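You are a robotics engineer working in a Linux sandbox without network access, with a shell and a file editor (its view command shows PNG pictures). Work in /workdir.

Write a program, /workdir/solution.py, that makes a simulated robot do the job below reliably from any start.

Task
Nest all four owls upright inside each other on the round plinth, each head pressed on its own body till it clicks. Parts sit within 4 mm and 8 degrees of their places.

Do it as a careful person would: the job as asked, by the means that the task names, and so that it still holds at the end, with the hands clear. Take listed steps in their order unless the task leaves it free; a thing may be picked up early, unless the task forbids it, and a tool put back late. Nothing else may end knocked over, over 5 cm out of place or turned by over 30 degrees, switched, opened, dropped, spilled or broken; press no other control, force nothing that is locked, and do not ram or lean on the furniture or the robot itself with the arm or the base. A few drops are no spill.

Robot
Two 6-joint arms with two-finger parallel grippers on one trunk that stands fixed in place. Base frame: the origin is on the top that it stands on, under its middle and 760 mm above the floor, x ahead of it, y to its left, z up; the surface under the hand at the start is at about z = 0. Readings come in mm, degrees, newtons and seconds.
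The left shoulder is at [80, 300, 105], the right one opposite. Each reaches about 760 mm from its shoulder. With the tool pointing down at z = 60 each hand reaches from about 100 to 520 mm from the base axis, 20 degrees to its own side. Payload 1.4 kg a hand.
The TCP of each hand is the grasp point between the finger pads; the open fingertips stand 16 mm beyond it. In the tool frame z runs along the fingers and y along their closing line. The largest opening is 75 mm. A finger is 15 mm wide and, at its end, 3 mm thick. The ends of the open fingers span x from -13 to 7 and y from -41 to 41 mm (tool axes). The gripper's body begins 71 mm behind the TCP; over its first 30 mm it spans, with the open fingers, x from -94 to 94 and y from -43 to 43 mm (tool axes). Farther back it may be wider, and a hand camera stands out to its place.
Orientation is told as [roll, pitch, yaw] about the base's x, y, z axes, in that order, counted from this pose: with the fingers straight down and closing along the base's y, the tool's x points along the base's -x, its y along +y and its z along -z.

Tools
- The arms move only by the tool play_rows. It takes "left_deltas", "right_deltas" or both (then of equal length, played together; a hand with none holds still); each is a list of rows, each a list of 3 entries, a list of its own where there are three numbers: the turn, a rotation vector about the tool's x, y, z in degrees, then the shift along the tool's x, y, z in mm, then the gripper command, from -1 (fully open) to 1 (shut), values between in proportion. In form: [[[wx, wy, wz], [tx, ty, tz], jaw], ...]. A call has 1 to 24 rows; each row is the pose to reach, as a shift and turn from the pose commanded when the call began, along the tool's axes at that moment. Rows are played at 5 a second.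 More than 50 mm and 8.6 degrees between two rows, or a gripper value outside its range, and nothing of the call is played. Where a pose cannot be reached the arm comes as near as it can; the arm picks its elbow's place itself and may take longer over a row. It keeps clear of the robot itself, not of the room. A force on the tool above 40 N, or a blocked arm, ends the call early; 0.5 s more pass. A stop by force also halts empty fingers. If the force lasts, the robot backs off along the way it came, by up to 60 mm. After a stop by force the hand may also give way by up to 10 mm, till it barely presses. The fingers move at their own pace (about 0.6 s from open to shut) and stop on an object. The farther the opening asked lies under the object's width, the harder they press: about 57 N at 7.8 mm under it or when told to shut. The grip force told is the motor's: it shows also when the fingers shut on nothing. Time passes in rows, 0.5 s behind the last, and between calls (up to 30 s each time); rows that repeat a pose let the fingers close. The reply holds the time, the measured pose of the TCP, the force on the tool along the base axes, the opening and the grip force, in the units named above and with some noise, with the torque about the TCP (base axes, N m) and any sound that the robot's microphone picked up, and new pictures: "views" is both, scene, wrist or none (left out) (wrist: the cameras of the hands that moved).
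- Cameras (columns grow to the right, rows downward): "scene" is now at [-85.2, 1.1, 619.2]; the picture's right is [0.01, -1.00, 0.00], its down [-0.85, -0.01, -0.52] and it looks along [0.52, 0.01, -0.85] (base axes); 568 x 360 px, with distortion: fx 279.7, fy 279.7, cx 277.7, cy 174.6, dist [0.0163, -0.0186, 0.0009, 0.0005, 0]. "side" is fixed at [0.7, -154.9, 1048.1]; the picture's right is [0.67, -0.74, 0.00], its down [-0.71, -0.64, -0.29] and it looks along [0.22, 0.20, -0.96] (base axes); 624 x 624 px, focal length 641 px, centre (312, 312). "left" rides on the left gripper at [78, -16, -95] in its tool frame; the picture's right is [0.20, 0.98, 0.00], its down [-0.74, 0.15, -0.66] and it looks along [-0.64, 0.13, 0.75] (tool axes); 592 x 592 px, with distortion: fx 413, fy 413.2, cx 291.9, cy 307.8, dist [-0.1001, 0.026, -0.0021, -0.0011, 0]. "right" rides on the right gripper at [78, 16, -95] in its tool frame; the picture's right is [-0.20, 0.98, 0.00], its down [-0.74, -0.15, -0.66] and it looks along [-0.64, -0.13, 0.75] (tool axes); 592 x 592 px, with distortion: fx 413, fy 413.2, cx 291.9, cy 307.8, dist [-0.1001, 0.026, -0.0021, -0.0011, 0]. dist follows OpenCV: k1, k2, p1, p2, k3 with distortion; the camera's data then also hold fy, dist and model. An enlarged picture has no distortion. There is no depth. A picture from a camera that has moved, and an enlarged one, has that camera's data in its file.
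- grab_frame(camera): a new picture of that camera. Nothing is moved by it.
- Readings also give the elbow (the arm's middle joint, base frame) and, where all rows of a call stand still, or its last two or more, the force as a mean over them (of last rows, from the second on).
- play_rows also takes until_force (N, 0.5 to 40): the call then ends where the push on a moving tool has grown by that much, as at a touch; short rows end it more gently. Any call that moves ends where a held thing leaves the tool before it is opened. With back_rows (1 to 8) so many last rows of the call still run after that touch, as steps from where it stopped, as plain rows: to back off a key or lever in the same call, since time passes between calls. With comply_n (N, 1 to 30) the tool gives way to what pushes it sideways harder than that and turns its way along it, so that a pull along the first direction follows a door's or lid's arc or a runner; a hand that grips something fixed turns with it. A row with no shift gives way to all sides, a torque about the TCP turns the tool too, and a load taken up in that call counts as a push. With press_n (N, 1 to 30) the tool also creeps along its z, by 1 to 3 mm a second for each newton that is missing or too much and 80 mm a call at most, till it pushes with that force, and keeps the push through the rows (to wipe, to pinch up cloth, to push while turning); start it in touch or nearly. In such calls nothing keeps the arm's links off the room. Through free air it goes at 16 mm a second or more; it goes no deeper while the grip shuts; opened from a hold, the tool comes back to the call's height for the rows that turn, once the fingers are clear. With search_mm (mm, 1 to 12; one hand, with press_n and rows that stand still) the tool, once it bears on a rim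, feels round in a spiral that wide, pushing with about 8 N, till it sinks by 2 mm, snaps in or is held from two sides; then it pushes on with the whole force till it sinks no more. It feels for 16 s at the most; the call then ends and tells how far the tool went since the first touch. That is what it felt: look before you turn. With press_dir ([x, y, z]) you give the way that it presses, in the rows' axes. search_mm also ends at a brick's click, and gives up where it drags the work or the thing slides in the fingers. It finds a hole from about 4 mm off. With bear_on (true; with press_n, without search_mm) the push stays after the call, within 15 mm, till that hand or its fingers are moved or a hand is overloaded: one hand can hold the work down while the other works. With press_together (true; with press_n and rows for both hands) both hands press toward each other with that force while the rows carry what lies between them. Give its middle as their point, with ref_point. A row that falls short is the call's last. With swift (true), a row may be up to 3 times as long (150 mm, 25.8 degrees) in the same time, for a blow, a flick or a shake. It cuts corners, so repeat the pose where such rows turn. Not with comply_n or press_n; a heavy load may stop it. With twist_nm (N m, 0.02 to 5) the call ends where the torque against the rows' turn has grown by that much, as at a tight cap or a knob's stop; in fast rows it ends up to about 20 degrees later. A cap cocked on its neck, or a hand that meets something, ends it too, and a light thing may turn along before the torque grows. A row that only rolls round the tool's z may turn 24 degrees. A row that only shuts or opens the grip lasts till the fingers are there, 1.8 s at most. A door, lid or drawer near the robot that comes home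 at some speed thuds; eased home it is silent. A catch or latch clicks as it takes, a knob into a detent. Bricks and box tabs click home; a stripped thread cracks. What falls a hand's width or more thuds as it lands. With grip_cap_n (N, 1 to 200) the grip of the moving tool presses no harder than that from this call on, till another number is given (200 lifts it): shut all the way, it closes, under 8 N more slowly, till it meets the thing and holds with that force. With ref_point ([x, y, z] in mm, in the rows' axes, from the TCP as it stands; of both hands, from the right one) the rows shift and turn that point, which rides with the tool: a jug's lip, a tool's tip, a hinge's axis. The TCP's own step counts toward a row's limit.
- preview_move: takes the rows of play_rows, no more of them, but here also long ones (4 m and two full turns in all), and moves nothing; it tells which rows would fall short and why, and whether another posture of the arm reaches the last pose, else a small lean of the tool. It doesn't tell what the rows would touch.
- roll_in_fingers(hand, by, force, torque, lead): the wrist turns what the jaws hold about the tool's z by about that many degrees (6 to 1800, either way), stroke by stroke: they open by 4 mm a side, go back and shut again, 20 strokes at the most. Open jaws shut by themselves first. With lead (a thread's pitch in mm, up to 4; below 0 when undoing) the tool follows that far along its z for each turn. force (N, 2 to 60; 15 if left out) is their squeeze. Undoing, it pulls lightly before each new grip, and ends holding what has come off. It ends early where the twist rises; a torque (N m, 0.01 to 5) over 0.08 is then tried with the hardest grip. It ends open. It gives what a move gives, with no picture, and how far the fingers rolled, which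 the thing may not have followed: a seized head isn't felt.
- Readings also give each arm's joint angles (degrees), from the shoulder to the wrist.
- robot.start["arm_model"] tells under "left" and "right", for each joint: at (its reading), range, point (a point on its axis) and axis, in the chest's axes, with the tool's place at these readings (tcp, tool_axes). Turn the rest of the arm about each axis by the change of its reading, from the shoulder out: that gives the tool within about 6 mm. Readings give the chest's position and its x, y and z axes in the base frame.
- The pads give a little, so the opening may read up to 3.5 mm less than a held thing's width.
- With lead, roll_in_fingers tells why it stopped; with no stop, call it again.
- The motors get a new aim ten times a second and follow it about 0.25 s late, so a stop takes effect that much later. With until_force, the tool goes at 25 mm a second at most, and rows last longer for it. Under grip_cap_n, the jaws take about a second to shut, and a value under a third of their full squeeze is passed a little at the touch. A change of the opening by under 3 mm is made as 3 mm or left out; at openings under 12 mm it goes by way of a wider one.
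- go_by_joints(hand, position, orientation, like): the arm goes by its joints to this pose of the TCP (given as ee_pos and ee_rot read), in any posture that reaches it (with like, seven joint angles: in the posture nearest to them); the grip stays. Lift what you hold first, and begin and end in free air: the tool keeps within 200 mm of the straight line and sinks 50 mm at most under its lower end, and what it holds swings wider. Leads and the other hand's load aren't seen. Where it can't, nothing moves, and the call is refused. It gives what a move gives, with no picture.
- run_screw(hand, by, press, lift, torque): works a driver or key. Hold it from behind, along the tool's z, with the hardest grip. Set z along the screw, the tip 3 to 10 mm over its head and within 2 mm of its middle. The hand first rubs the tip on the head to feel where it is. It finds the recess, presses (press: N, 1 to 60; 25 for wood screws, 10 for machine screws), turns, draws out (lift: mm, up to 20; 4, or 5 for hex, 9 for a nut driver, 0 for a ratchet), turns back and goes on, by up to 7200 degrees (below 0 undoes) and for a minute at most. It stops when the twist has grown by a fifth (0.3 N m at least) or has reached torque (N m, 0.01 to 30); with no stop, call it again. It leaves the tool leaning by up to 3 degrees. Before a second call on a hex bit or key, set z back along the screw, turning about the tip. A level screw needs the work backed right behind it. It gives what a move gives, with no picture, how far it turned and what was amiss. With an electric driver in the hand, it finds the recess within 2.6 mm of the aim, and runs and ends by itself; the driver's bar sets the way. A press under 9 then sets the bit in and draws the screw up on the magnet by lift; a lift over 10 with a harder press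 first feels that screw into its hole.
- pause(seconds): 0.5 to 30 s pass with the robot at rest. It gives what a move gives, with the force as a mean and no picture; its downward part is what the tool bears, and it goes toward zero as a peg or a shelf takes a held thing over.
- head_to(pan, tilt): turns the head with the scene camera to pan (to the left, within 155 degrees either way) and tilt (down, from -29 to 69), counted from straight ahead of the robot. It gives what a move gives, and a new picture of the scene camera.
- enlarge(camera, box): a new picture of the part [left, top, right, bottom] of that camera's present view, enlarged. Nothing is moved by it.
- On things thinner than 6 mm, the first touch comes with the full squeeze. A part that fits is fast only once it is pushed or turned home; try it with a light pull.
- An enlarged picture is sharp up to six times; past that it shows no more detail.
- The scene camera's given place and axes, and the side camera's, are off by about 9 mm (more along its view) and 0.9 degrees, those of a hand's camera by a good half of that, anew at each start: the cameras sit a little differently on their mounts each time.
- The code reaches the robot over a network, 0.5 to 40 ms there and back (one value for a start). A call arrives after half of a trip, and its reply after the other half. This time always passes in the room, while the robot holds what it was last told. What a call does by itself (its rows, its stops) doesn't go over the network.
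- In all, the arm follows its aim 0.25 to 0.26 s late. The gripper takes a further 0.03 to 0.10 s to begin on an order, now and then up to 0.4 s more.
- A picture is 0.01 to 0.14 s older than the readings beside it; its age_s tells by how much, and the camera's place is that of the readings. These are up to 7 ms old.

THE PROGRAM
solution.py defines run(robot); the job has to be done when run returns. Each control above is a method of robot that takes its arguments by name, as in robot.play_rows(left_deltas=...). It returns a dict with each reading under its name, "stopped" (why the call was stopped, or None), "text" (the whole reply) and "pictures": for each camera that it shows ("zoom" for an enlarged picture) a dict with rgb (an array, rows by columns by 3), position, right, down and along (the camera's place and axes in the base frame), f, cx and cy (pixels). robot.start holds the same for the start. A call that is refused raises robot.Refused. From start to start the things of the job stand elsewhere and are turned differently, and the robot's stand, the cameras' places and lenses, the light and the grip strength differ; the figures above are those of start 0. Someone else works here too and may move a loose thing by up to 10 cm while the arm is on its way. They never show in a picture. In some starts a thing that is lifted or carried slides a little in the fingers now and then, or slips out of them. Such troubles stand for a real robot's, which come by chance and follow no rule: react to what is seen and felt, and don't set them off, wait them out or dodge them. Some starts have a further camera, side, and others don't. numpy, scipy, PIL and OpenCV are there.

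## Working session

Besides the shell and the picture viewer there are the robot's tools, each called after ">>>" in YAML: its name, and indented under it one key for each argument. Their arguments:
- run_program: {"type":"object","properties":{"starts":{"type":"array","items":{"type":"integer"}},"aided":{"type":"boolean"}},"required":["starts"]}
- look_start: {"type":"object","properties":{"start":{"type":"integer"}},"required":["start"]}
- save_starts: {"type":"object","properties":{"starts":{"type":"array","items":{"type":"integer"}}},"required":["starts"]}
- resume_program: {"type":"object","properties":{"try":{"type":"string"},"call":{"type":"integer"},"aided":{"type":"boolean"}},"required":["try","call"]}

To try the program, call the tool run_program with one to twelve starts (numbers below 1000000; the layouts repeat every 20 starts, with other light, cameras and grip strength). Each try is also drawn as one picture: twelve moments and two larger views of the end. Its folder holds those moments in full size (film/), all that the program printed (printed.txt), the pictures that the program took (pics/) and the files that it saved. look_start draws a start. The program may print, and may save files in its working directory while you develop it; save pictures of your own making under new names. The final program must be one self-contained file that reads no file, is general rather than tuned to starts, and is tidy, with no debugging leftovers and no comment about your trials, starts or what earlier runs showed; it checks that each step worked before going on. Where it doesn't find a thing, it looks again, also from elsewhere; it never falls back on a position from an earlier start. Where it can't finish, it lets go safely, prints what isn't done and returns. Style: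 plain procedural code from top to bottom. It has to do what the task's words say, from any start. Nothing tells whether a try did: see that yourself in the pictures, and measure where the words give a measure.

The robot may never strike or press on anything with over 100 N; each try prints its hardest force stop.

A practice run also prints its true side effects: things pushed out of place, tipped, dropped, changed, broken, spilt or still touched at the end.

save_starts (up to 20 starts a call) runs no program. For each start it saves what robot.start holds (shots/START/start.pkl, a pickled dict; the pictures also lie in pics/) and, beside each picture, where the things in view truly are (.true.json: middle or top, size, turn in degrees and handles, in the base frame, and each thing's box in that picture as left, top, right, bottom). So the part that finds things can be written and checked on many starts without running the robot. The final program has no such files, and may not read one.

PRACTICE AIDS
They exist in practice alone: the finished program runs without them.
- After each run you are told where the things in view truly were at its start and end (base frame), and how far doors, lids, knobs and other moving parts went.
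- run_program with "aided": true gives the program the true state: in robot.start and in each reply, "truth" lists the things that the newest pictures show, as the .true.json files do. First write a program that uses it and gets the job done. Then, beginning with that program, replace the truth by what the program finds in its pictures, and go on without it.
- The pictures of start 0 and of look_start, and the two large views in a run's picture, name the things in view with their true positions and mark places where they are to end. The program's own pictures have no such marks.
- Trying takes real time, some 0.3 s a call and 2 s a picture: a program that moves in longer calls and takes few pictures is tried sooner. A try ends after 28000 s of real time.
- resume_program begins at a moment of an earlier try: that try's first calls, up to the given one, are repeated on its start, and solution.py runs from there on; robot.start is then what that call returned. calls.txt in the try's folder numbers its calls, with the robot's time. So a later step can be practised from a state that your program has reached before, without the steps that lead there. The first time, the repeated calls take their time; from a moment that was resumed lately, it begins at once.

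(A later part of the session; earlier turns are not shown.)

```bash
cd /workdir; cat dev/p4_plan.py
```

```text
# ---------------------------------------------------------------- choosing grips

PINCH = np.array([1.0, 0.0, 12.0])          # where the fingers hold a part, in the tool's axes
FINGERTIP = np.array([5.0, 0.0, 16.0])      # where the shut fingers press
PALM = np.array([[x, y, -60] for x in np.linspace(-104, 15, 8) for y in np.linspace(-48, 48, 7)]
                + [[x, y, -63] for x in (-70, -44, -15, 15) for y in (-76, 76)]
                + [[x, y, z] for x, z in ((-100, -100), (30, -125), (66, -100), (89, -84), (106, -106), (88, -130))
                   for y in np.linspace(-40, 40, 5)])
LEANS = [sign * lean for lean in (4, 12, 18, 26, 34, 44, 52, 57, 64, 76, 90, 104, 116, 123, 130, 138, 150, 162, 174)
         for sign in (1, -1)]
HEADINGS = heading_of(ROUND[::4])


def outward(hand, point):
    return unit((point - ARM_BASE * mirror_of(hand)) * [1, 1, 0])


def held_as(part, lean, level):
    """The part in the tool's axes, pinched at a level; held upright, the tool leans forward by lean."""
    axis = -np.array([np.sin(np.radians(lean)), 0, np.cos(np.radians(lean))])
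    return posed(part, PINCH - [0, 0, 3 * (60 < abs(lean) < 120)] - axis * (level - part.height / 2), axis)


def nests_from(part, lean):
    return 0 < lean <= part.steepest


def hold_for(part, lean):
    """A hold for nesting is high up on the part, any other in the middle of its straight wall."""
    middle = part.grip - 4 if part.kind == 'head' else part.height / 2 + (2 if part.kind == 'body' else 1)
    return held_as(part, lean, part.grip if nests_from(part, lean) else middle)


def pinch_of(held):
    return held.centre + held.axis * dot(PINCH - held.centre, held.axis)


def tool_for(thing, held, closing):
    """The poses of the tool that have the held part where the thing is, with the fingers closing along closing."""
    def frame(axis, hint):
        first, second = np.broadcast_arrays(axis, unit(square_to(hint, axis)))
        return np.stack([first, second, np.cross(first, second)], -1)
    axes = frame(thing.axis, closing) @ frame(held.axis, np.array([0, 1.0, 0])).T
    position = thing.centre - axes @ held.centre
    return position, np.broadcast_to(axes, position.shape + (3,))


def at_foot(part, foot, axis):
    return posed(part, foot + axis * part.height / 2, axis)


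def finger_points(width):
    return np.array([[x, side * (width / 2 + out), z] for side in (-1, 1)
                     for z, back, thick in ((16, -5, 3), (2, -17, 5), (-12, -29, 7), (-30, -42, 12), (-50, -45, 20))
                     for x in np.linspace(back, 7, 3) for out in (0, thick)])


def open_width(part):
    return min(75, 2 * part.radius + 22)


def raised(hand, angles, height):
    """The angles with the shoulder alone turned back till the tool is higher by height."""
    angles = angles.copy()
    for _ in range(4):
        angles[1] += height / 4 / min(jacobian(hand, angles, PINCH)[2, 1], -2)
    return angles


def above(hand, tool, height):
    """Angles for the tool lifted along its fingers' faces, or as near to that as the arm can come."""
    way = unit(square_to(UP, tool[1][:, 1]))
    for straight in np.linspace(height, 0, 5):
        lifted = tool[0] + way * min(straight, 45) + UP * max(straight - 45, 0), tool[1]
        angles = joint_angles(hand, *lifted)
        if leeway(angles) > 3 and own_room(hand, lifted) > 12 or straight == 0 and leeway(angles) > 0:
            return raised(hand, angles, height - straight)
    raise Trouble('a pose is out of reach')


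def top_of(cell):
    """The height of what stands on the plinth."""
    return max(part.seat + part.height for part in [PLINTH] + cell.in_nest)


def hover(cell, hand, tool):
    """Angles from which the hand's camera sees all of a thing that the tool is to take.

    A tool that leans far forward has to stand back for that, or else more upright.
    """
    height, lean = max(85, top_of(cell) + 10), max(-tool[1][2, 0], 0)
    back = min(height * lean, 70) * unit(square_to(tool[1][:, 0], UP))
    upright = turn_of(swing(tool[1][:, 2], -UP)) * (lean > 0.5)
    options = [(tool[0] + far * back, turn(share * upright) @ tool[1]) for far, share in ((1, 0), (0.5, 0.3), (0, 0.6))]
    return above(hand, next((option for option in options if strain(hand, option) < 8), tool), height)


def own_room(hand, tool):
    """Roughly how far a hand and its camera stay from their own upper arm, the trunk and the parked other arm."""
    angles = np.radians(joint_angles(hand, *tool))[..., None, :]
    out, shares = heading_of(angles[..., 0]), np.linspace(0, 1, 12)[:, None]
    rising = out * np.sin(angles[..., 1:2]) + UP * np.cos(angles[..., 1:2])
    upper_arm = ARM_BASE + 20 * out + shares * UPPER_ARM * rising
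    rest = np.vstack([ARM_BASE - shares * 100 * UP, shares * 300 * UP, [70, 300, 20] + shares * 100 * UP,
                      [77, 310, 105] + shares * [-97, -56, 239]])
    rooms = []
    for middle, radius in (([75, 17, -118], 69), ([-30, 0, -70], 98)):
        point = ((tool[0] + tool[1] @ (middle * mirror_of(hand))) * mirror_of(hand))[..., None, :]
        rooms += [length(robot - point).min(-1) - radius for robot in (upper_arm, rest)]
    return np.nan_to_num(np.min(rooms, axis=0), nan=-999)


def distance_to(points, thing):
    along = (points - thing.centre) @ thing.axis
    aside = length(square_to(points - thing.centre, thing.axis)) - thing.part.radius
    beyond = np.abs(along) - thing.part.height / 2
    return (np.hypot(np.maximum(aside, 0), np.maximum(beyond, 0)) + np.minimum(np.maximum(aside, beyond), 0)).min(-1)


def shortfall(room, least, ample, pace):
    """A cost that begins where room gets less than ample, and is infinite under the least."""
    return np.where(room < least, np.inf, (np.maximum(ample - room, 0) / pace) ** 2)


def strain(hand, tool):
    """How near postures are to the joints' limits and to the robot itself."""
    return shortfall(leeway(joint_angles(hand, *tool)), 3, 18, 5) + shortfall(own_room(hand, tool), -8, 28, 10)


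def wrist_points(hand, position, axes):
    """Points under the wrist's motor, which stands out ahead of the arm."""
    angles = np.radians(joint_angles(hand, position, axes))[:, None]
    out, pitch = heading_of(angles[..., 0]) * mirror_of(hand), angles[..., 1:4].sum(-1, keepdims=True) - np.pi
    ahead, aside = np.array([[far, wide] for far in (0, 50, 100) for wide in (-35, 35)]).T[..., None]
    middle = (position + axes @ [-44, 0, -166] - 35 * UP)[:, None]
    return middle + ahead * (out * np.cos(pitch) - UP * np.sin(pitch)) + aside * np.cross(UP, out)


def effort(cell, hand, tools, width, obstacles, floor):
    """How awkward poses are: strained, twisted, or close to other things. Infinite for those that can't be had."""
    cost = strain(hand, tools)
    can = cost < np.inf
    position, axes = tools[0][can], tools[1][can]
    angles = joint_angles(hand, position, axes)
    fingers, palm = (position[:, None] + shape @ axes.transpose(0, 2, 1) for shape in (finger_points(width), PALM))
    room = np.full(len(position), 99.0)
    for thing in obstacles:
        near = length(position - thing.centre) < 210
        room[near] = np.min([room[near], distance_to(fingers[near], thing), distance_to(palm[near], thing) - 4], axis=0)
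    over_ground = (palm[..., 2] - 8 * (ground_behind(cell, palm * [1, 1, 0]) != BARE)).min(-1)
    points = np.concatenate([fingers, palm, wrist_points(hand, position, axes)], 1)
    kinds = np.minimum(ground_behind(cell, points), ground_behind(cell, points * [1, 1, 0]))
    in_clutter = np.select([kinds == CLUTTER, kinds == NEAR_CLUTTER], [1, 0.4])
    cost[can] += ((angles[:, 5] / 50) ** 2 + ((angles[:, 4] - 90) / 25) ** 2 + shortfall(room, -2, 14, 4)
                  + shortfall(over_ground, 2, 12, 4) + shortfall(fingers[..., 2].min(-1), floor, floor, 1)
                  + np.minimum(0.7 * dot(in_clutter, np.clip((130 - points[..., 2]) / 80, 0, 1)), 25))
    return cost


def taking_effort(cell, hand, thing, held, closing, floor):
    obstacles = cell.obstacles + [cell.plinth] + nest_solids(cell)
    return effort(cell, hand, tool_for(thing, held, closing), open_width(held.part), obstacles, floor)


def grip_effort(cell, hand, thing, held, closings):
    """The effort to take the thing as it lies, the more so in a way that has failed before."""
    cost = taking_effort(cell, hand, thing, held, closings, min(surface_of(thing)[:, 2].min(), 8) + 1)
    axes = tool_for(thing, held, closings)[1]
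    for other, failed in cell.tried:
        cost += (other == hand) * (1 + 5 * (np.sum(axes * failed, (1, 2)) > 1 + 2 * np.cos(np.radians(18))))
    return cost - SIDE[hand] * thing.centre[1] / 300


def release_level(held):
    """How high the foot is when the part is let go: on its seat, or as deep as the fingers can follow it."""
    part = held.part
    if part in OUTERMOST:
        return part.seat + 0.5
    fingers = ((finger_points(2 * part.radius) - point_of(held, 0)) @ held.axis).min()
    return max(part.seat + (3 if part.kind == 'head' else 0), LARGE_BODY.seat + LARGE_BODY.height + 2.5 - fingers)


def nesting_pose(cell, held, closing):
    return tool_for(at_foot(held.part, point_of(cell.plinth, release_level(held)), UP), held, closing)


def nesting_effort(cell, hand, held):
    """The effort to put the held part into the nest, for each of the headings that the fingers may close along."""
    position, axes = nesting_pose(cell, held, HEADINGS)
    backed = position + 25 * unit(square_to(axes[..., 0], UP)), axes
    return (effort(cell, hand, (position, axes), 2 * held.part.radius + 8, cell.obstacles, 1)
            + np.minimum(strain(hand, backed), 20) / 2)


def free_places(cell, thing):
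    """A few bare spots of the table between the thing and the plinth, with the drawback of each."""
    spots = np.array([[x, y, 0.0] for x in range(140, 421, 20) for y in range(-400, 401, 20)])
    spots = spots[np.all([length((spots - ARM_BASE * mirror_of(hand))[:, :2]) > 180 for hand in SIDE], axis=0)]
    around = ground_behind(cell, spots[:, None, None] + np.array([8, 25, 45, 90, 140])[:, None, None] * HEADINGS)
    others = cell.obstacles + [cell.plinth]
    room = np.min([length((spots - other.centre)[:, :2]) - other.part.radius for other in others], axis=0)
    dark = np.mean(around[:, :3] != BARE, (1, 2))
    way = length(spots - thing.centre) + length(spots - cell.plinth.centre)
    drawbacks = (4 * dark + 40 * dark * (1 - dark) + 20 * np.mean(around == CLUTTER, (1, 2))
                 + shortfall(room, 45, 85, 14) + way / 120)
    chosen = []
    for k in np.argsort(drawbacks):
        if len(chosen) < 8 and all(length(spots[k] - spots[other]) > 55 for other in chosen):
            chosen.append(k)
    return spots[chosen], drawbacks[chosen] - drawbacks.min()


def stopovers(cell, hand, part, lean, places):
    """A hold at each place, with the part upright (0), upside down (1) or lying (2), at each heading.

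    Returns the efforts to take it up so and to put it down so, and the tool's poses for the latter.
    Where the hand can't lean far enough the part comes down tilted, and settles by itself.
    """
    held, found = hold_for(part, lean), []
    level = dot(pinch_of(held) - point_of(held, 0), held.axis)
    for axis, closing, height, pinch, square in (
            (UP, HEADINGS, part.height / 2, level, 0),
            (-UP, HEADINGS, part.height / 2, part.height - level, 180 * np.sign(lean)),
            (HEADINGS, np.sign(lean) * np.cross(UP, HEADINGS), part.radius, part.radius, 90 * np.sign(lean))):
        rest = posed(part, places[:, None] + height * UP, axis)
        possible = square + np.clip(lean - square, -28.5 - 0.45 * pinch, 43.5 + 0.36 * pinch)
        tilted = abs(lean - possible)
        put = held_as(part, possible, level)
        taking = putting = np.full((len(places), len(HEADINGS)), np.inf)
        if tilted < (27 if square == 0 and part.kind != 'baby' else 14):
            taking = putting = taking_effort(cell, hand, rest, put, closing, -1)
            if tilted > 0:
                taking = taking_effort(cell, hand, rest, held, closing, 0)
        found.append((taking, putting + (tilted / 8) ** 2 + (16 if square else 8), *tool_for(rest, put, closing)))
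    return [np.stack(column) for column in zip(*found)]


def holds_of(cell, thing, direct):
    """Each hold, with the effort to take the thing so and the effort of each way to go on from there to the nest.

    The first ways lead straight into the nest, the others over one or more stopovers.
    """
    part, holds = thing.part, []
    for hand in SIDE:
        for lean in (lean for lean in LEANS if nests_from(part, lean) or not direct):
            held = hold_for(part, lean)
            end_on = 4 * (part.kind != 'body' and -70 < lean < -20)
            taking = grip_effort(cell, hand, thing, held, spokes_of(thing.axis)[::4]) + end_on
            onward = nesting_effort(cell, hand, held) + (((lean - 18) / 16) ** 2 if nests_from(part, lean) else np.inf)
            holds.append(SimpleNamespace(hand=hand, lean=lean, held=held, end_on=end_on, taking=taking, onward=onward,
                                         ends=nesting_pose(cell, held, HEADINGS)))
    if direct:
        return holds
    places, drawbacks = free_places(cell, thing)
    taking, putting, positions, axes = (np.stack(column) for column in
                                        zip(*(stopovers(cell, hold.hand, part, hold.lean, places) for hold in holds)))
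    to_nest = np.array([hold.onward.min() for hold in holds])
    for _ in range(3):
        from_rest = (taking + (to_nest + [hold.end_on for hold in holds])[:, None, None, None]).min(0)
        from_rest[:2] = from_rest[:2].min(-1, keepdims=True)
        ways = (putting + from_rest + drawbacks[:, None]).reshape(len(holds), -1)
        to_nest = np.minimum(to_nest, ways.min(1))
    for k, hold in enumerate(holds):
        hold.onward = np.append(hold.onward, ways[k])
        hold.ends = (np.vstack([hold.ends[0], positions[k].reshape(-1, 3)]),
                     np.vstack([hold.ends[1], axes[k].reshape(-1, 3, 3)]))
    return holds


def can_come_down(cell, hand, tool, margin):
    """Whether the arm can come down to a pose, and to within margin of it on all sides."""
    beside = joint_angles(hand, tool[0] + margin * np.vstack([HEADINGS[::6], -0.5 * UP]), tool[1])
    return (leeway(beside).min() > 1
            and can_pass(cell, hand, [np.array([beside[0, 0], 0, 80, 75, 90, beside[0, 5]]), hover(cell, hand, tool),
                                      above(hand, tool, 40), *beside]))


def first_possible(cell, thing, holds, limit, margin):
    """The least awkward grip under a limit that the arm can truly take and put down."""
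    known = set()
    for _ in range(60):
        hold = min(holds, key=lambda hold: hold.taking.min() + hold.onward.min())
        way, end = np.argmin(hold.taking), np.argmin(hold.onward)
        if not hold.taking[way] + hold.onward[end] < limit:
            break
        closing, putting = spokes_of(thing.axis)[4 * way], (hold.ends[0][end], hold.ends[1][end])
        tool = tool_for(thing, hold.held, closing)
        if (id(hold), way) not in known and not can_come_down(cell, hold.hand, tool, margin):
            hold.taking[way] = np.inf
            continue
        known.add((id(hold), way))
        if can_come_down(cell, hold.hand, putting, margin):
            trace('grip', hold.hand, 'cost %.1f + %.1f' % (hold.taking[way], hold.onward[end]), 'lean', hold.lean, 'q', joint_angles(hold.hand, *tool_for(thing, hold.held, closing)).round(), joint_angles(hold.hand, *putting).round(), 'stopover' * int(end >= len(HEADINGS)), moved(hold.held, *putting).centre, moved(hold.held, *putting).axis)  #D
            return SimpleNamespace(hand=hold.hand, held=hold.held, closing=closing, effort=hold.taking[way],
                                   margin=margin, stopover=putting if end >= len(HEADINGS) else None)
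        hold.onward[end] = np.inf
    return None


def choose_grip(cell, thing):
    """A grip that goes straight into the nest if that is easy or the thing holds others, else the best of any kind."""
    filled = thing.part in cell.in_nest + [LARGE_OWL]
    for direct, limit, margin in ((True, 12, 7), (False, np.inf, 7), (False, np.inf, 2)):
        grip = first_possible(cell, thing, holds_of(cell, thing, direct or filled), limit, margin)
        if grip:
            return grip
    raise Trouble('no grip reaches the ' + thing.part.name)
```

```bash
cd /workdir; cat dev/p5_job.py
```

```text
# ---------------------------------------------------------------- taking and putting down

GRIP_FORCE, PRESS_FORCE = 30, 32
PARKED = np.array([-30.0, -25, 80, 70, 90, 0])


def route(hand, first, last, pace):
    """A path by the joints, with no part of the hand sagging on the way below where it starts or ends."""
    def lowest(at):
        position, axes = tool_pose(hand, at)
        return position[2] + np.array([(PALM @ axes[2]).min(), FINGERTIP @ axes[2]])

    least = np.minimum(np.minimum(lowest(first), lowest(last)), 140)
    direct = joint_path(hand, first, last, pace - 3)
    stages = [first] + [raised(hand, at, max(0, *(least - lowest(at)))) for at in direct]
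    return [at for a, b in zip(stages, stages[1:]) for at in joint_path(hand, a, b, pace)]


def travel(cell, hand, angles, pace=40):
    """Go there directly or, where the hand would meet the robot, with the arm unfolded on the way."""
    first, last = (np.array([at[0], 0, 80, 75, 90, at[5]]) for at in (cell.aim[hand], angles))
    for stops in ([], [last], [first], [first, last]):
        stops = [cell.aim[hand], *stops, angles]
        path = [at for a, b in zip(stops, stops[1:]) for at in route(hand, a, b, pace)]
        if can_pass(cell, hand, path):
            play(cell, hand, path)
            if length(pose(cell, hand)[0] - tool_pose(hand, angles)[0]) > 16:
                raise Trouble('something is in the way of the %s hand' % hand)
            return
    raise Trouble('the %s hand has no way there' % hand)


def lift(cell, hand, height):
    """Take the hand up to a height, by the first way that is free."""
    now, (position, axes) = cell.aim[hand], tool_pose(hand, cell.aim[hand])
    rise = height - position[2]
    goals = [joint_angles(hand, position + rise * (UP + share * outward(hand, position)), axes) for share in (0, 0.5)]
    for goal in goals + [raised(hand, now, rise)]:
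        if rise > 5 and leeway(goal) > 1 and can_pass(cell, hand, joint_path(hand, now, goal)):
            return go_joints(cell, hand, goal, pace=25)


def park(cell, hand):
    """Take the hand up and back to where it hides nothing. This also renews what the arm was last told."""
    if hand in cell.parked:
        return
    lift(cell, hand, 110)
    if cell.aim[hand][0] < 15:
        lift(cell, hand, 270)
    travel(cell, hand, PARKED)
    position, axes = tool_pose(hand, PARKED)
    orientation = Rotation.from_matrix(axes @ POINTING_DOWN).as_euler('xyz', degrees=True)
    cell.read = cell.robot.go_by_joints(hand=hand, position=position.tolist(), orientation=orientation.tolist(),
                                        like=np.insert(PARKED, 2, 0).tolist())
    cell.parked.add(hand)


def use(cell, hand):
    for other in SIDE:
        if other != hand:
            park(cell, other)
    cell.parked.discard(hand)


def find_again(cell, hand, thing):
    """The thing as the hand's camera sees it, wherever in its view it has got to."""
    view = look(cell, hand, [thing.centre], 0.6 * thing.part.height + 45)
    seen = likeliest(view, search(view, thing, 35, 30))
    if in_sight(view, project(view, surface_of(seen))).mean() < 0.9:      # part of an outline tells no tilt
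        kept = fit(view, posed(thing.part, seen.centre, thing.axis), (8, 5, 5, 3, 3, 2, 2, 1.2, 1), freedom=3)
        seen = kept if kept.match > seen.match - 0.25 else seen
    if merit(seen) < 0.7:
        seen = max(seen, recognise(view, thing.part, thing.centre, 35), key=merit)
    trace_seen(view, 'again', seen)  #D
    if seen.match < 0.6:
        view = clear_of_nest(cell, look(cell, hand))
        others = [recognise(view, thing.part, point, 30) for point in patches(view, thing.part.colour)]
        seen = max([seen] + others, key=merit)
        trace_seen(view, 'again wide', seen)  #D
    shift = length(seen.centre - thing.centre)
    as_expected = shift < 25 and angle(seen.axis, thing.axis) < 15      # then half of it may be hidden
    if seen.match < (0.35 if as_expected else 0.5) or shift > 140:
        raise Trouble('the %s is not where it was' % thing.part.name)
    return seen


def follow(cell, hand, thing):
    """The thing once more, from close by. A dome that is seen end on doesn't tell its tilt."""
    view = look(cell, hand, [thing.centre], 0.6 * thing.part.height + 18)
    end_on = thing.part.kind != 'body' and angle(thing.axis, view.position - thing.centre) < 25
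    seen = fit(view, thing, freedom=3 if end_on else 5)
    if seen.match < (0.45 if end_on else 0.7):
        seen = best_of([seen, locate(view, thing, 15, 30)])
    trace_seen(view, 'follow', seen)  #D
    if seen.match < 0.35:
        raise Trouble('the %s is not where it was' % thing.part.name)
    return seen


def holds(cell, hand, part):
    """Whether the fingers, told to shut, stand at the part's width."""
    return abs(opening(cell, hand) - 2 * part.radius + 1.5) < 5


def approach(cell, thing):
    """Bring the open hand over the thing. Returns the grip and the thing as that hand sees it."""
    grip = choose_grip(cell, thing)
    for _ in range(6):
        hand = grip.hand
        use(cell, hand)
        cell.width[hand] = open_width(thing.part)
        tool = tool_for(thing, grip.held, grip.closing)
        cell.tried.append((hand, tool[1]))
        travel(cell, hand, hover(cell, hand, tool))
        seen = find_again(cell, hand, thing)
        cell.tried.pop()
        shift, tilt = seen.centre - thing.centre, angle(seen.axis, thing.axis)
        if length(shift) < 42:
            correct_head(cell, shift)
        thing = seen
        if (tilt > 20 or grip_effort(cell, hand, thing, grip.held, grip.closing[None])[0] > grip.effort + 8
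                or not can_come_down(cell, hand, tool_for(thing, grip.held, grip.closing), grip.margin / 2)):
            grip = choose_grip(cell, thing)
        elif length(shift) < 25:
            return grip, thing
    raise Trouble('the %s keeps showing elsewhere' % thing.part.name)


def take(cell, thing):
    """Pick the thing up. Returns the grip, with the part as it truly sits in the fingers."""
    grip, thing = approach(cell, thing)
    hand, part, pinch = grip.hand, thing.part, pinch_of(grip.held)
    tool = tool_for(thing, grip.held, grip.closing)
    cell.tried.append((hand, tool[1]))
    travel(cell, hand, above(hand, tool, 42), pace=20)
    seen = follow(cell, hand, thing)
    if length(seen.centre - thing.centre) > 18:
        raise Trouble('the %s has moved' % part.name)
    tool = tool_for(seen, grip.held, grip.closing)
    for height in (30, 7):
        settle(cell, hand, *tool_pose(hand, above(hand, tool, height)), within=3)
    thing = follow(cell, hand, seen)
    target = thing.centre + thing.axis * dot(pinch - grip.held.centre, grip.held.axis)
    if length(target - tool[0] - tool[1] @ pinch) > 12:
        raise Trouble('the %s has moved' % part.name)
    miss = steer(cell, hand, pinch, target, 0.8)
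    trace('pinch miss', miss)  #D
    if length(miss) > 4:
        raise Trouble('the fingers do not get round the ' + part.name)
    held = relative(thing, *pose(cell, hand))
    cell.holding = SimpleNamespace(hand=hand, part=part, taken_at=joints(cell, hand))
    set_fingers(cell, hand, 0, grip_cap_n=GRIP_FORCE)
    if not holds(cell, hand, part):
        raise Trouble('the fingers did not close on the ' + part.name)
    tool = pose(cell, hand)
    play(cell, hand, [angles for low, high in ((0, 20), (20, 45), (45, carrying_level(cell)))
                      for angles in joint_path(hand, above(hand, tool, low), above(hand, tool, high), 20)])
    grip.held = relative(follow(cell, hand, moved(held, *pose(cell, hand))), *pose(cell, hand))
    trace('held', grip.held.centre, grip.held.axis, 'open', opening(cell, hand))  #D
    if not holds(cell, hand, part) or abs(grip.held.centre[1]) > 9:
        raise Trouble('the %s did not come along' % part.name)
    return grip


def carrying_level(cell):
    """How high a part has to be to pass over the nest and the other parts."""
    return max(top_of(cell) + 28, 88)


def let_down(cell, hand, angles, flatten=False):
    """Put the held part on the table, which is thought to bear it at these angles, and let go.

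    To flatten is to press it down in a loose grip first: a head that is let go at a slant rolls onto its crown.
    """
    tool = tool_pose(hand, angles)
    travel(cell, hand, above(hand, tool, carrying_level(cell)), pace=30)
    go_joints(cell, hand, above(hand, tool, 45), pace=18)
    for height in (30, 18, *range(13, -26, -5)):
        go_joints(cell, hand, above(hand, tool, height))
        if pose(cell, hand)[0][2] - tool_pose(hand, cell.aim[hand])[0][2] > 8 or blocked(cell, hand):
            break
    trace('down at', pose(cell, hand)[0] - tool[0], cell.read[hand + '_wrist_force'])  #D
    if pose(cell, hand)[0][2] > tool[0][2] + 25:
        raise Trouble('something is in the way of the %s hand' % hand)
    if flatten:
        set_fingers(cell, hand, 0, grip_cap_n=3)
        play(cell, hand, [above(hand, tool, height - 6)] * 3)
    let_go(cell, hand, 9)
    tool = pose(cell, hand)
    for height in (20, 50):
        go_joints(cell, hand, above(hand, tool, height), pace=15)


def let_go(cell, hand, gap):
    ease(cell, hand)
    set_fingers(cell, hand, min(75, max(opening(cell, hand), 2 * cell.holding.part.radius) + gap))
    cell.holding = None


def stop_over(cell, grip):
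    """Put the part down the way that makes its next grip possible."""
    position, axes = grip.stopover
    put = moved(grip.held, position, axes)
    let_down(cell, grip.hand, reach_for(grip.hand, position - surface_of(put)[:, 2].min() * UP, axes),
             put.part.kind == 'head' and 70 < angle(put.axis, UP) < 110)


# ---------------------------------------------------------------- nesting

def bodies_round(cell, part, base):
    """The nested bodies that take a part in, each where it was last seen to stand in its play."""
    bodies = [nested(body, base) for body in cell.in_nest if body.kind == 'body' and body.radius > part.radius]
    return [posed(body.part, body.centre + cell.play.get(body.part.name, 0), body.axis) for body in bodies]


def find_base(cell, view, base, slack, newest=None):
    """The plinth, or the large body past the newest part that stands out of it."""
    newest = newest or (cell.in_nest or [PLINTH])[-1]

    def refit(guess):
        points = surface_of(nested(newest, guess))
        points = points[(points - point_of(guess, guess.part.height - 5)) @ guess.axis > 0]
        return fit(behind(view, points) if newest.kind in ('head', 'baby') else view, guess)

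    if newest is LARGE_HEAD:
        owl = fit(view, nested(LARGE_OWL, base))
        if owl.match < 0.75:
            owl = best_of([owl, search(view, nested(LARGE_OWL, base), slack + 8)])
        if owl.match > 0.65 and angle(owl.axis, UP) < 14:
            return nested(base.part, owl)
    seen = refit(base)
    if seen.match < (0.75 if slack > 10 else 0.6):
        seen = best_of([seen, refit(search(view, base, slack + 8))])
    if seen.match < (0.8 if slack > 10 else 0.6):
        tilted = [posed(seen.part, seen.centre, seen.axis + 0.1 * spoke) for spoke in spokes_of(seen.axis)[::16]]
        seen = best_of([seen] + [refit(guess) for guess in tilted])
    if seen.match < np.interp(slack, [9, 25, 70], [0.35, 0.5, 0.65]) or angle(seen.axis, UP) > 15:
        trace_seen(view, 'lost base', seen)  #D
        raise NestLost('the %s is not where it was' % base.part.name)
    return seen


def still_held(view, carried):
    """The carried part in a picture. The farther it would have slid in the fingers, the better its fit has to be."""
    def credit(seen):
        return seen.match - min(length(seen.centre - carried.centre) / 40 + angle(seen.axis, carried.axis) / 80, 0.3)

    found = [fit(view, carried, (1,), freedom=0), fit(view, carried, (1.5, 1.2, 1), freedom=3), fit(view, carried)]
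    return max(found + ([locate(view, carried, 10, 30)] if best_of(found).match < 0.6 else []), key=credit)


def sight_nest(cell, hand, held, base, slack):
    """One picture of the carried part and the nest: the part in the tool's axes, and the nest."""
    carried = moved(held, *pose(cell, hand))
    view = look(cell, hand, [carried.centre, base.centre], slack + (52 if base.part is PLINTH else 42))
    base = find_base(cell, behind(view, surface_of(carried)), base, slack)
    view.bodies = bodies_round(cell, held.part, base)
    seen = still_held(view, carried)
    if seen.match < 0.35 or not holds(cell, hand, held.part):
        trace_seen(view, 'lost part', seen)  #D
        raise Trouble('the %s is no longer in the fingers' % held.part.name)
    trace_nest(view, seen, base)  #D
    return relative(seen, *pose(cell, hand)), base


def way_to(cell, hand, point, base, level, offset):
    """From a point of the tool to the nest's axis at a level. The nest stands upright, which corrects the readings."""
    position, axes = pose(cell, hand)
    here = position + axes @ point
    return here, swing(base.axis, UP) @ (point_of(base, level - base.part.seat) + offset - here)


def host_offset(cell, part):
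    """How far the body that takes the part stands off the large body's axis."""
    bodies = [body for body in cell.in_nest if body.kind == 'body']
    host = next((body for body in bodies if body.colour == part.colour), bodies[-1] if bodies else PLINTH)
    return cell.play.get(host.name, np.zeros(3))


def come_over_nest(cell, hand, held, closing):
    """Carry the part to where the nest shows past it. Returns the first sight of both."""
    base = nested(PLINTH if held.part in OUTERMOST else LARGE_BODY, cell.plinth)
    position, axes = nesting_pose(cell, held, closing)
    safe, foot = carrying_level(cell), point_of(moved(held, *pose(cell, hand)), 0)
    go_joints(cell, hand, raised(hand, cell.aim[hand], max(0, safe - foot[2])))
    height = safe - release_level(held)
    for back in (40 if base.part is PLINTH else 25, 65, 0):
        over = position + back * unit(square_to(axes[:, 0], UP)), axes
        if leeway(joint_angles(hand, *over)) < 1 or not can_pass(cell, hand, [above(hand, over, height)]):
            continue
        travel(cell, hand, above(hand, over, height), pace=30)
        for slack in (30, 70):
            try:
                held, base = sight_nest(cell, hand, held, base, slack)
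            except NestLost:
                continue
            correct_head(cell, nested(PLINTH, base).centre - cell.plinth.centre)
            return held, base
    raise NestLost('the plinth is not where it was')


def put_in(cell, grip):
    """Lower the held part into its place under the eye of the hand's camera, and let go."""
    hand, part = grip.hand, grip.held.part
    efforts = nesting_effort(cell, hand, grip.held)
    closing = next((HEADINGS[k] for k in np.argsort(efforts)[:8] if efforts[k] < np.inf
                    and can_come_down(cell, hand, nesting_pose(cell, grip.held, HEADINGS[k]), grip.margin / 2)), None)
    if closing is None:
< truncated lines 309-339 >
... [last]:
        for _ in range(1 if level == last else 4):
            here, way = way_to(cell, hand, point_of(held, 0), base, level, offset)
            steer(cell, hand, point_of(held, 0), here + way, 0.5, 4 if level == last else 10)
            trace('steer to', level, 'by', way)  #D
            held, base = sight_nest(cell, hand, held, base, 4)
            way = way_to(cell, hand, point_of(held, 0), base, level, offset)[1]
            if np.linalg.norm(way[:2]) < (0.8 if part.kind == 'head' or part.radius > 20 else 1.5):
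                break
        tilt = angle(moved(held, *pose(cell, hand)).axis, base.axis)
        if np.linalg.norm(way[:2]) > 3.5 or way[2] < -5 or tilt > 7 + 0.25 * (level - last):
            return held, base, False
    return held, base, True


def facing_pose(hand, point, spot):
    """The most upright pose, as joint angles, that has a spot given in the tool's axes at a point."""
    poses = []
    for lean in range(11, 45, 3):
        for roll in (0, -40, 40, -80, 80):
            closing = turn(UP * np.radians(roll)) @ np.cross(UP, outward(hand, point))
            axes = tool_for(posed(PLINTH, point, UP), held_as(PLINTH, lean, 0), closing)[1]
            angles = joint_angles(hand, point - axes @ spot, axes)
            if leeway(angles) > 6 and own_room(hand, (point - axes @ spot, axes)) > 20:
                poses.append((lean + abs(roll) / 4, angles))
    if not poses:
        raise Trouble('the nest is out of reach')
    return min(poses, key=lambda pair: pair[0])[1]


def nest_view(cell, hand, part, slack):
    """Go to where the hand's camera looks into the nest, which may hold this part by now, and return its view."""
    use(cell, hand)
    level = max(top_of(cell), part.seat + part.height)
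    distance = level + 15
    spot = np.array([45 - 0.35 * distance, 0, distance])
    travel(cell, hand, facing_pose(hand, point_of(cell.plinth, 50), spot), pace=25)
    return look(cell, hand, [point_of(cell.plinth, 5), point_of(cell.plinth, level)], slack + 37)


def face_nest(cell, hand, part, slack):
    """A view into the nest, and what the part is to stand in."""
    view = nest_view(cell, hand, part, slack)
    if part is LARGE_BODY:
        body = search(view, nested(part, cell.plinth), slack, 30)
        base = find_base(cell, behind(view, surface_of(body)) if body.match > 0.4 else view, cell.plinth, slack)
    else:
        base = find_base(cell, view, nested(LARGE_BODY, cell.plinth), slack, part)
    if abs(point_of(base, -base.part.seat)[2]) > 25:
        raise NestLost('the %s is not at the height of the plinth' % base.part.name)
    correct_head(cell, nested(PLINTH, base).centre - cell.plinth.centre)
    return view, base


def inspect(cell, hand, part):
    """Look into the nest. Returns what bears the part, the part as it shows there, and whether it is in its place."""
    try:
        view, base = face_nest(cell, hand, part, 25)
    except NestLost:
        face_nest(cell, hand, part, 70)
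        view, base = face_nest(cell, hand, part, 25)
    if part is LARGE_BODY:
        seen = search(view, nested(part, base), 25, 30)
    else:
        cell.askew = off_seat(cell, view, base, cell.in_nest + [part])
        if cell.askew and cell.reseats < 4:
            raise Trouble('the large body stands askew')
        view = behind(view, surface_of(base)) if part is LARGE_HEAD else view
        view.bodies = bodies_round(cell, part, base)
        seen = fit(view, nested(part, base), (4, 3, 3, 2, 2, 1.2, 1), 3 if part.kind == 'head' else 2)
        if part.kind == 'head':
            tilted = fit(view, seen)
            seen = tilted if tilted.match > seen.match + 0.1 else seen
        elif part.kind == 'baby' and seen.match < 0.7:
            leaning = locate(view, nested(part, base), 20, 30)
            seen = leaning if leaning.match > seen.match + 0.2 else seen
    seated = in_place(seen, base)
    trace_nest(view, seen, base, 'inspect seated %d' % seated)  #D
    if not seated and part is not LARGE_BODY:
        seen = best_of([seen, locate(view, nested(part, base), 35, 90)])
        seated = in_place(seen, base)
        trace_nest(view, seen, base, 'loose seated %d' % seated)  #D
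    if seated and part.kind != 'head':
        if part.kind == 'baby':
            view = behind(view, surface_of(seen)[surface_of(seen)[:, 2] > seen.centre[2] + 5])
        view.bodies = [base]
        for body in (body for body in ORDER[1:3] if body in cell.in_nest + [part]):
            ring = fit(view, nested(body, base), (3, 3, 2, 2, 1.2, 1), 2)
            if ring.match > 0.5:
                cell.play[body.name] = ring.centre - nested(body, base).centre
            trace('   play', body.name, ring.centre - nested(body, base).centre, ring.match)  #D
    return base, seen, seated


def in_place(seen, base):
    part, off = seen.part, seen.centre - nested(seen.part, base).centre
    return (seen.match > 0.5 and length(square_to(off, base.axis)) < (2.5 if part in OUTERMOST else 5)
            and abs(off @ base.axis) < (8 if part.kind == 'head' else 4) and angle(seen.axis, base.axis) < 8)


def off_seat(cell, view, body, parts):
    """Whether the large body, with these parts in it, clearly does not stand in the plinth's hollow."""
    view = behind(view, *(surface_of(nested(part, body)) for part in parts))
    plinth = best_of([fit(view, nested(PLINTH, body)), search(view, cell.plinth, 35)])
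    trace_nest(view, body, plinth, 'seat')  #D
    return min(body.match, plinth.match) > 0.55 and not in_place(body, plinth)


def reseat(cell, parts):
    """If the large body stands askew on the plinth, lift it with these parts in it and set it down straight."""
    cell.askew, cell.reseats = False, cell.reseats + 1
    view = nest_view(cell, 'left' if cell.plinth.centre[1] > 0 else 'right', parts[-1], 35)
    body = search(view, nested(LARGE_OWL if LARGE_HEAD in parts else LARGE_BODY, cell.plinth), 35, 30)
    if angle(body.axis, UP) > 35 or not off_seat(cell, view, body, parts):
        return
    known, cell.in_nest = cell.in_nest, parts
    try:
        grip = take(cell, body)
        cell.in_nest, cell.play = [], {}
        put_in(cell, grip)
    finally:
        cell.in_nest = known
    lift(cell, grip.hand, 160)


def crown_offset(thing, base):
    """From where the top of a dome belongs to its highest point."""
    part = thing.part
    crown = point_of(thing, part.height - 0.9 * part.radius) + base.axis * 0.9 * part.radius
    return crown - point_of(base, part.seat + part.height - base.part.seat)


def point_at(cell, hand, part, base, offset):
    """Bring the shut fingertips over a spot at an offset from where the part's top belongs. Returns the base anew."""
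    set_fingers(cell, hand, 0, grip_cap_n=GRIP_FORCE)
    for height in (22, 9):
        here, way = way_to(cell, hand, FINGERTIP, base, part.seat + part.height, offset)
        go_joints(cell, hand, raised(hand, facing_pose(hand, here + way, FINGERTIP), height), pace=15)
        view = look(cell, hand, [base.centre, here + way], 42)
        base = find_base(cell, view, base, 4, part)
        trace_seen(view, 'base', base)  #D
    return base


def nudge(cell, hand, baby, base):
    """Brush the leaning baby's dome toward the middle, so that its foot comes free and it sinks."""
    part, offset = baby.part, crown_offset(baby, base)
    side, level = unit(square_to(offset, base.axis)), max(offset @ base.axis - 7, -1)
    base = point_at(cell, hand, part, base, 32 * side + (level + 3) * base.axis)
    for far in (32, 24, 17, 10):
        here, way = way_to(cell, hand, FINGERTIP, base, part.seat + part.height + level, far * side)
        steer(cell, hand, FINGERTIP, here + way, 1.5, 4)
        trace_seen(look(cell, hand, [baby.centre], 60), 'nudged', baby, quiet=True)  #D
    go_joints(cell, hand, raised(hand, joints(cell, hand), 35), pace=12)


def press(cell, hand, head, base):
    """Press the head down with the shut fingertips, harder and harder, till it clicks."""
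    part, offset = head.part, crown_offset(head, base)
    base = point_at(cell, hand, part, base, offset)
    here, way = way_to(cell, hand, FINGERTIP, base, part.seat + part.height + 2.5, offset)
    miss = steer(cell, hand, FINGERTIP, here + way, 0.8)
    trace('tip miss', miss)  #D
    lower_by_shoulder(cell, hand, FINGERTIP, 2 - miss[2])
    start = joints(cell, hand)
    lead = np.degrees(np.degrees(-jacobian(hand, start, FINGERTIP)[2]) / STIFFNESS)
    for force in range(5, PRESS_FORCE + 1, 3):
        heard = cell.clicked
        go_joints(cell, hand, start + lead * force + STICKS * [0, 1, 1, 0, 0, 0], pace=10)
        slip = pose(cell, hand)[0] - tool_pose(hand, start)[0]
        trace('press', force, cell.read[hand + '_wrist_force'], 'slip', slip, 'CLICK' * cell.clicked)  #D
        if heard or np.linalg.norm(slip[:2]) > 9:
            break
    trace_seen(look(cell, hand, [head.centre], 60), 'pressed', head, quiet=True)  #D
    go_joints(cell, hand, start, pace=10)
    go_joints(cell, hand, raised(hand, start, 35), pace=12)


# ---------------------------------------------------------------- the job

def lookout(heading, roll):
    """Joint angles that hold a hand high over the table."""
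    return np.array([heading, -15, 95, 86, 90, roll], float)


def check_camera(cell, hand):
    """Where the fingers have not shown clearly, measure the hand's camera again over other ground."""
    for heading, roll in ((45, 0), (45, 60), (10, -60)):
        if cell.cameras[hand].match < 0.8:
            use(cell, hand)
            travel(cell, hand, lookout(heading, roll))
            picture = cell.robot.grab_frame(camera=hand)['pictures'][hand]
            cell.cameras[hand] = best_of([cell.cameras[hand], mounted_camera(cell, hand, picture)])


def find_loose(cell, part, misses):
    """Look for the part on the table with the head. After a miss, also to the sides and with the other cameras;
    after two, a poorer likeness will do."""
    widely, least = misses > 0, 0.62 if misses < 2 else 0.45
    for hand in SIDE:
        park(cell, hand)
    looks = [('scene', 25), ('scene', -25)] * widely + [('scene', 0)]
    for name, pan in looks + [('side', 0)] * (widely and 'side' in cell.robot.start['pictures']):
        reply = cell.robot.head_to(pan=pan, tilt=58) if name == 'scene' else cell.robot.grab_frame(camera=name)
        cell.cameras[name] = make_view(reply['pictures'][name], table_colour(reply['pictures'][name]))
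        cell.cameras[name].position += cell.head_error * (name == 'scene')
        thing = survey(cell, part, name, least)
        if thing:
            return thing
    for hand in SIDE if widely else ():
        use(cell, hand)
        for heading, roll in ((0, 90), (35, 90), (70, 90), (35, 0), (35, -90), (0, -90)):
            travel(cell, hand, lookout(heading, roll))
            thing = survey(cell, part, hand, least)
            if thing:
                return thing
    return None


def recover(cell):
    """Put back what is still held, and clear the hands."""
    for attempt in range(3):
        try:
            if cell.holding:
                hand, taken_at = cell.holding.hand, cell.holding.taken_at
                lifted = pose(cell, hand)[0][2] > tool_pose(hand, taken_at)[0][2] + 5
                if lifted and holds(cell, hand, cell.holding.part) and attempt == 0:
                    lift(cell, hand, carrying_level(cell) + 30)
                    let_down(cell, hand, taken_at)
                else:
                    let_go(cell, hand, 5)
            for hand in SIDE:
                park(cell, hand)
            return
        except cell.faults as trouble:
            print('while clearing the hands: %s' % trouble)


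def make_sure(cell, part, swap):
    """Inspect the part in the nest and help it home, with the nearer hand or else the other.

    Returns whether it is done, and where it shows.
    """
    busy = [hand for hand in SIDE if hand not in cell.parked and SIDE[hand] * cell.plinth.centre[1] > -35]
    hand = busy[0] if busy else 'left' if (cell.plinth.centre[1] > 0) != swap else 'right'
    base, seen, seated = inspect(cell, hand, part)
    for _ in range(3):
        if part.kind == 'head' and seated and not cell.clicked:
            press(cell, hand, seen, base)
        elif part.kind == 'baby' and not seated and seen.match > 0.5 and length(crown_offset(seen, base)) < 18:
            nudge(cell, hand, seen, base)
        else:
            break
        base, seen, seated = inspect(cell, hand, part)
    if part.kind == 'head' and seated and not cell.clicked:
        raise Trouble('it has not clicked')
    return seated or part.kind == 'head' and cell.clicked, seen if seen.match > 0.5 else None


def nest_part(cell, part):
    """Bring one part into its place, looking anew after each thing that goes wrong. Returns whether it is there."""
    thing, put, swap, misses = None, False, False, 0
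    cell.clicked, cell.tried, cell.reseats = False, [], 0
    for _ in range(16):
        try:
            if thing is None and (cell.nest_lost or not put):
                thing = find_loose(cell, part, misses)
                misses += 1
            if cell.askew and cell.in_nest and cell.reseats < 4:
                reseat(cell, cell.in_nest + [part] * (put and not thing))
            if thing:
                misses = 0
                grip, thing, put = take(cell, thing), None, False
                if grip.stopover:
                    stop_over(cell, grip)
                    cell.tried.pop()
                    continue
                put_in(cell, grip)
                put = True
            if cell.plinth is None:
                raise NestLost('the plinth is not to be seen')
            done, thing = make_sure(cell, part, swap)
            if done:
                return True
            put = False
            print('%s: it is not in its place' % part.name)
        except cell.faults as trouble:
            print('%s: %s' % (part.name, trouble))
            trace('TROUBLE', trouble, *([] if isinstance(trouble, Trouble) else [__import__('traceback').format_exc().replace('\n', ' ')]))  #D
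            if isinstance(trouble, NestLost):
                cell.nest_lost = cell.askew = True
            thing, swap = None, put and not swap
            recover(cell)
        if misses > 2:
            break
    return False


def run(robot):
    cell = begin(robot)
    for hand in SIDE:
        try:
            check_camera(cell, hand)
        except cell.faults as trouble:
            print('while measuring the %s camera: %s' % (hand, trouble))
    for part in ORDER:
        trace('=====', part.name, cell.read['clock'])  #D
        if not nest_part(cell, part):
            break
        cell.in_nest.append(part)
    recover(cell)
    left = [part.name for part in ORDER if part not in cell.in_nest] + ['seating on the plinth'] * bool(cell.askew)
    print('Not done: ' + ', '.join(left) if left else 'All four owls are nested, and each head has clicked.')
```

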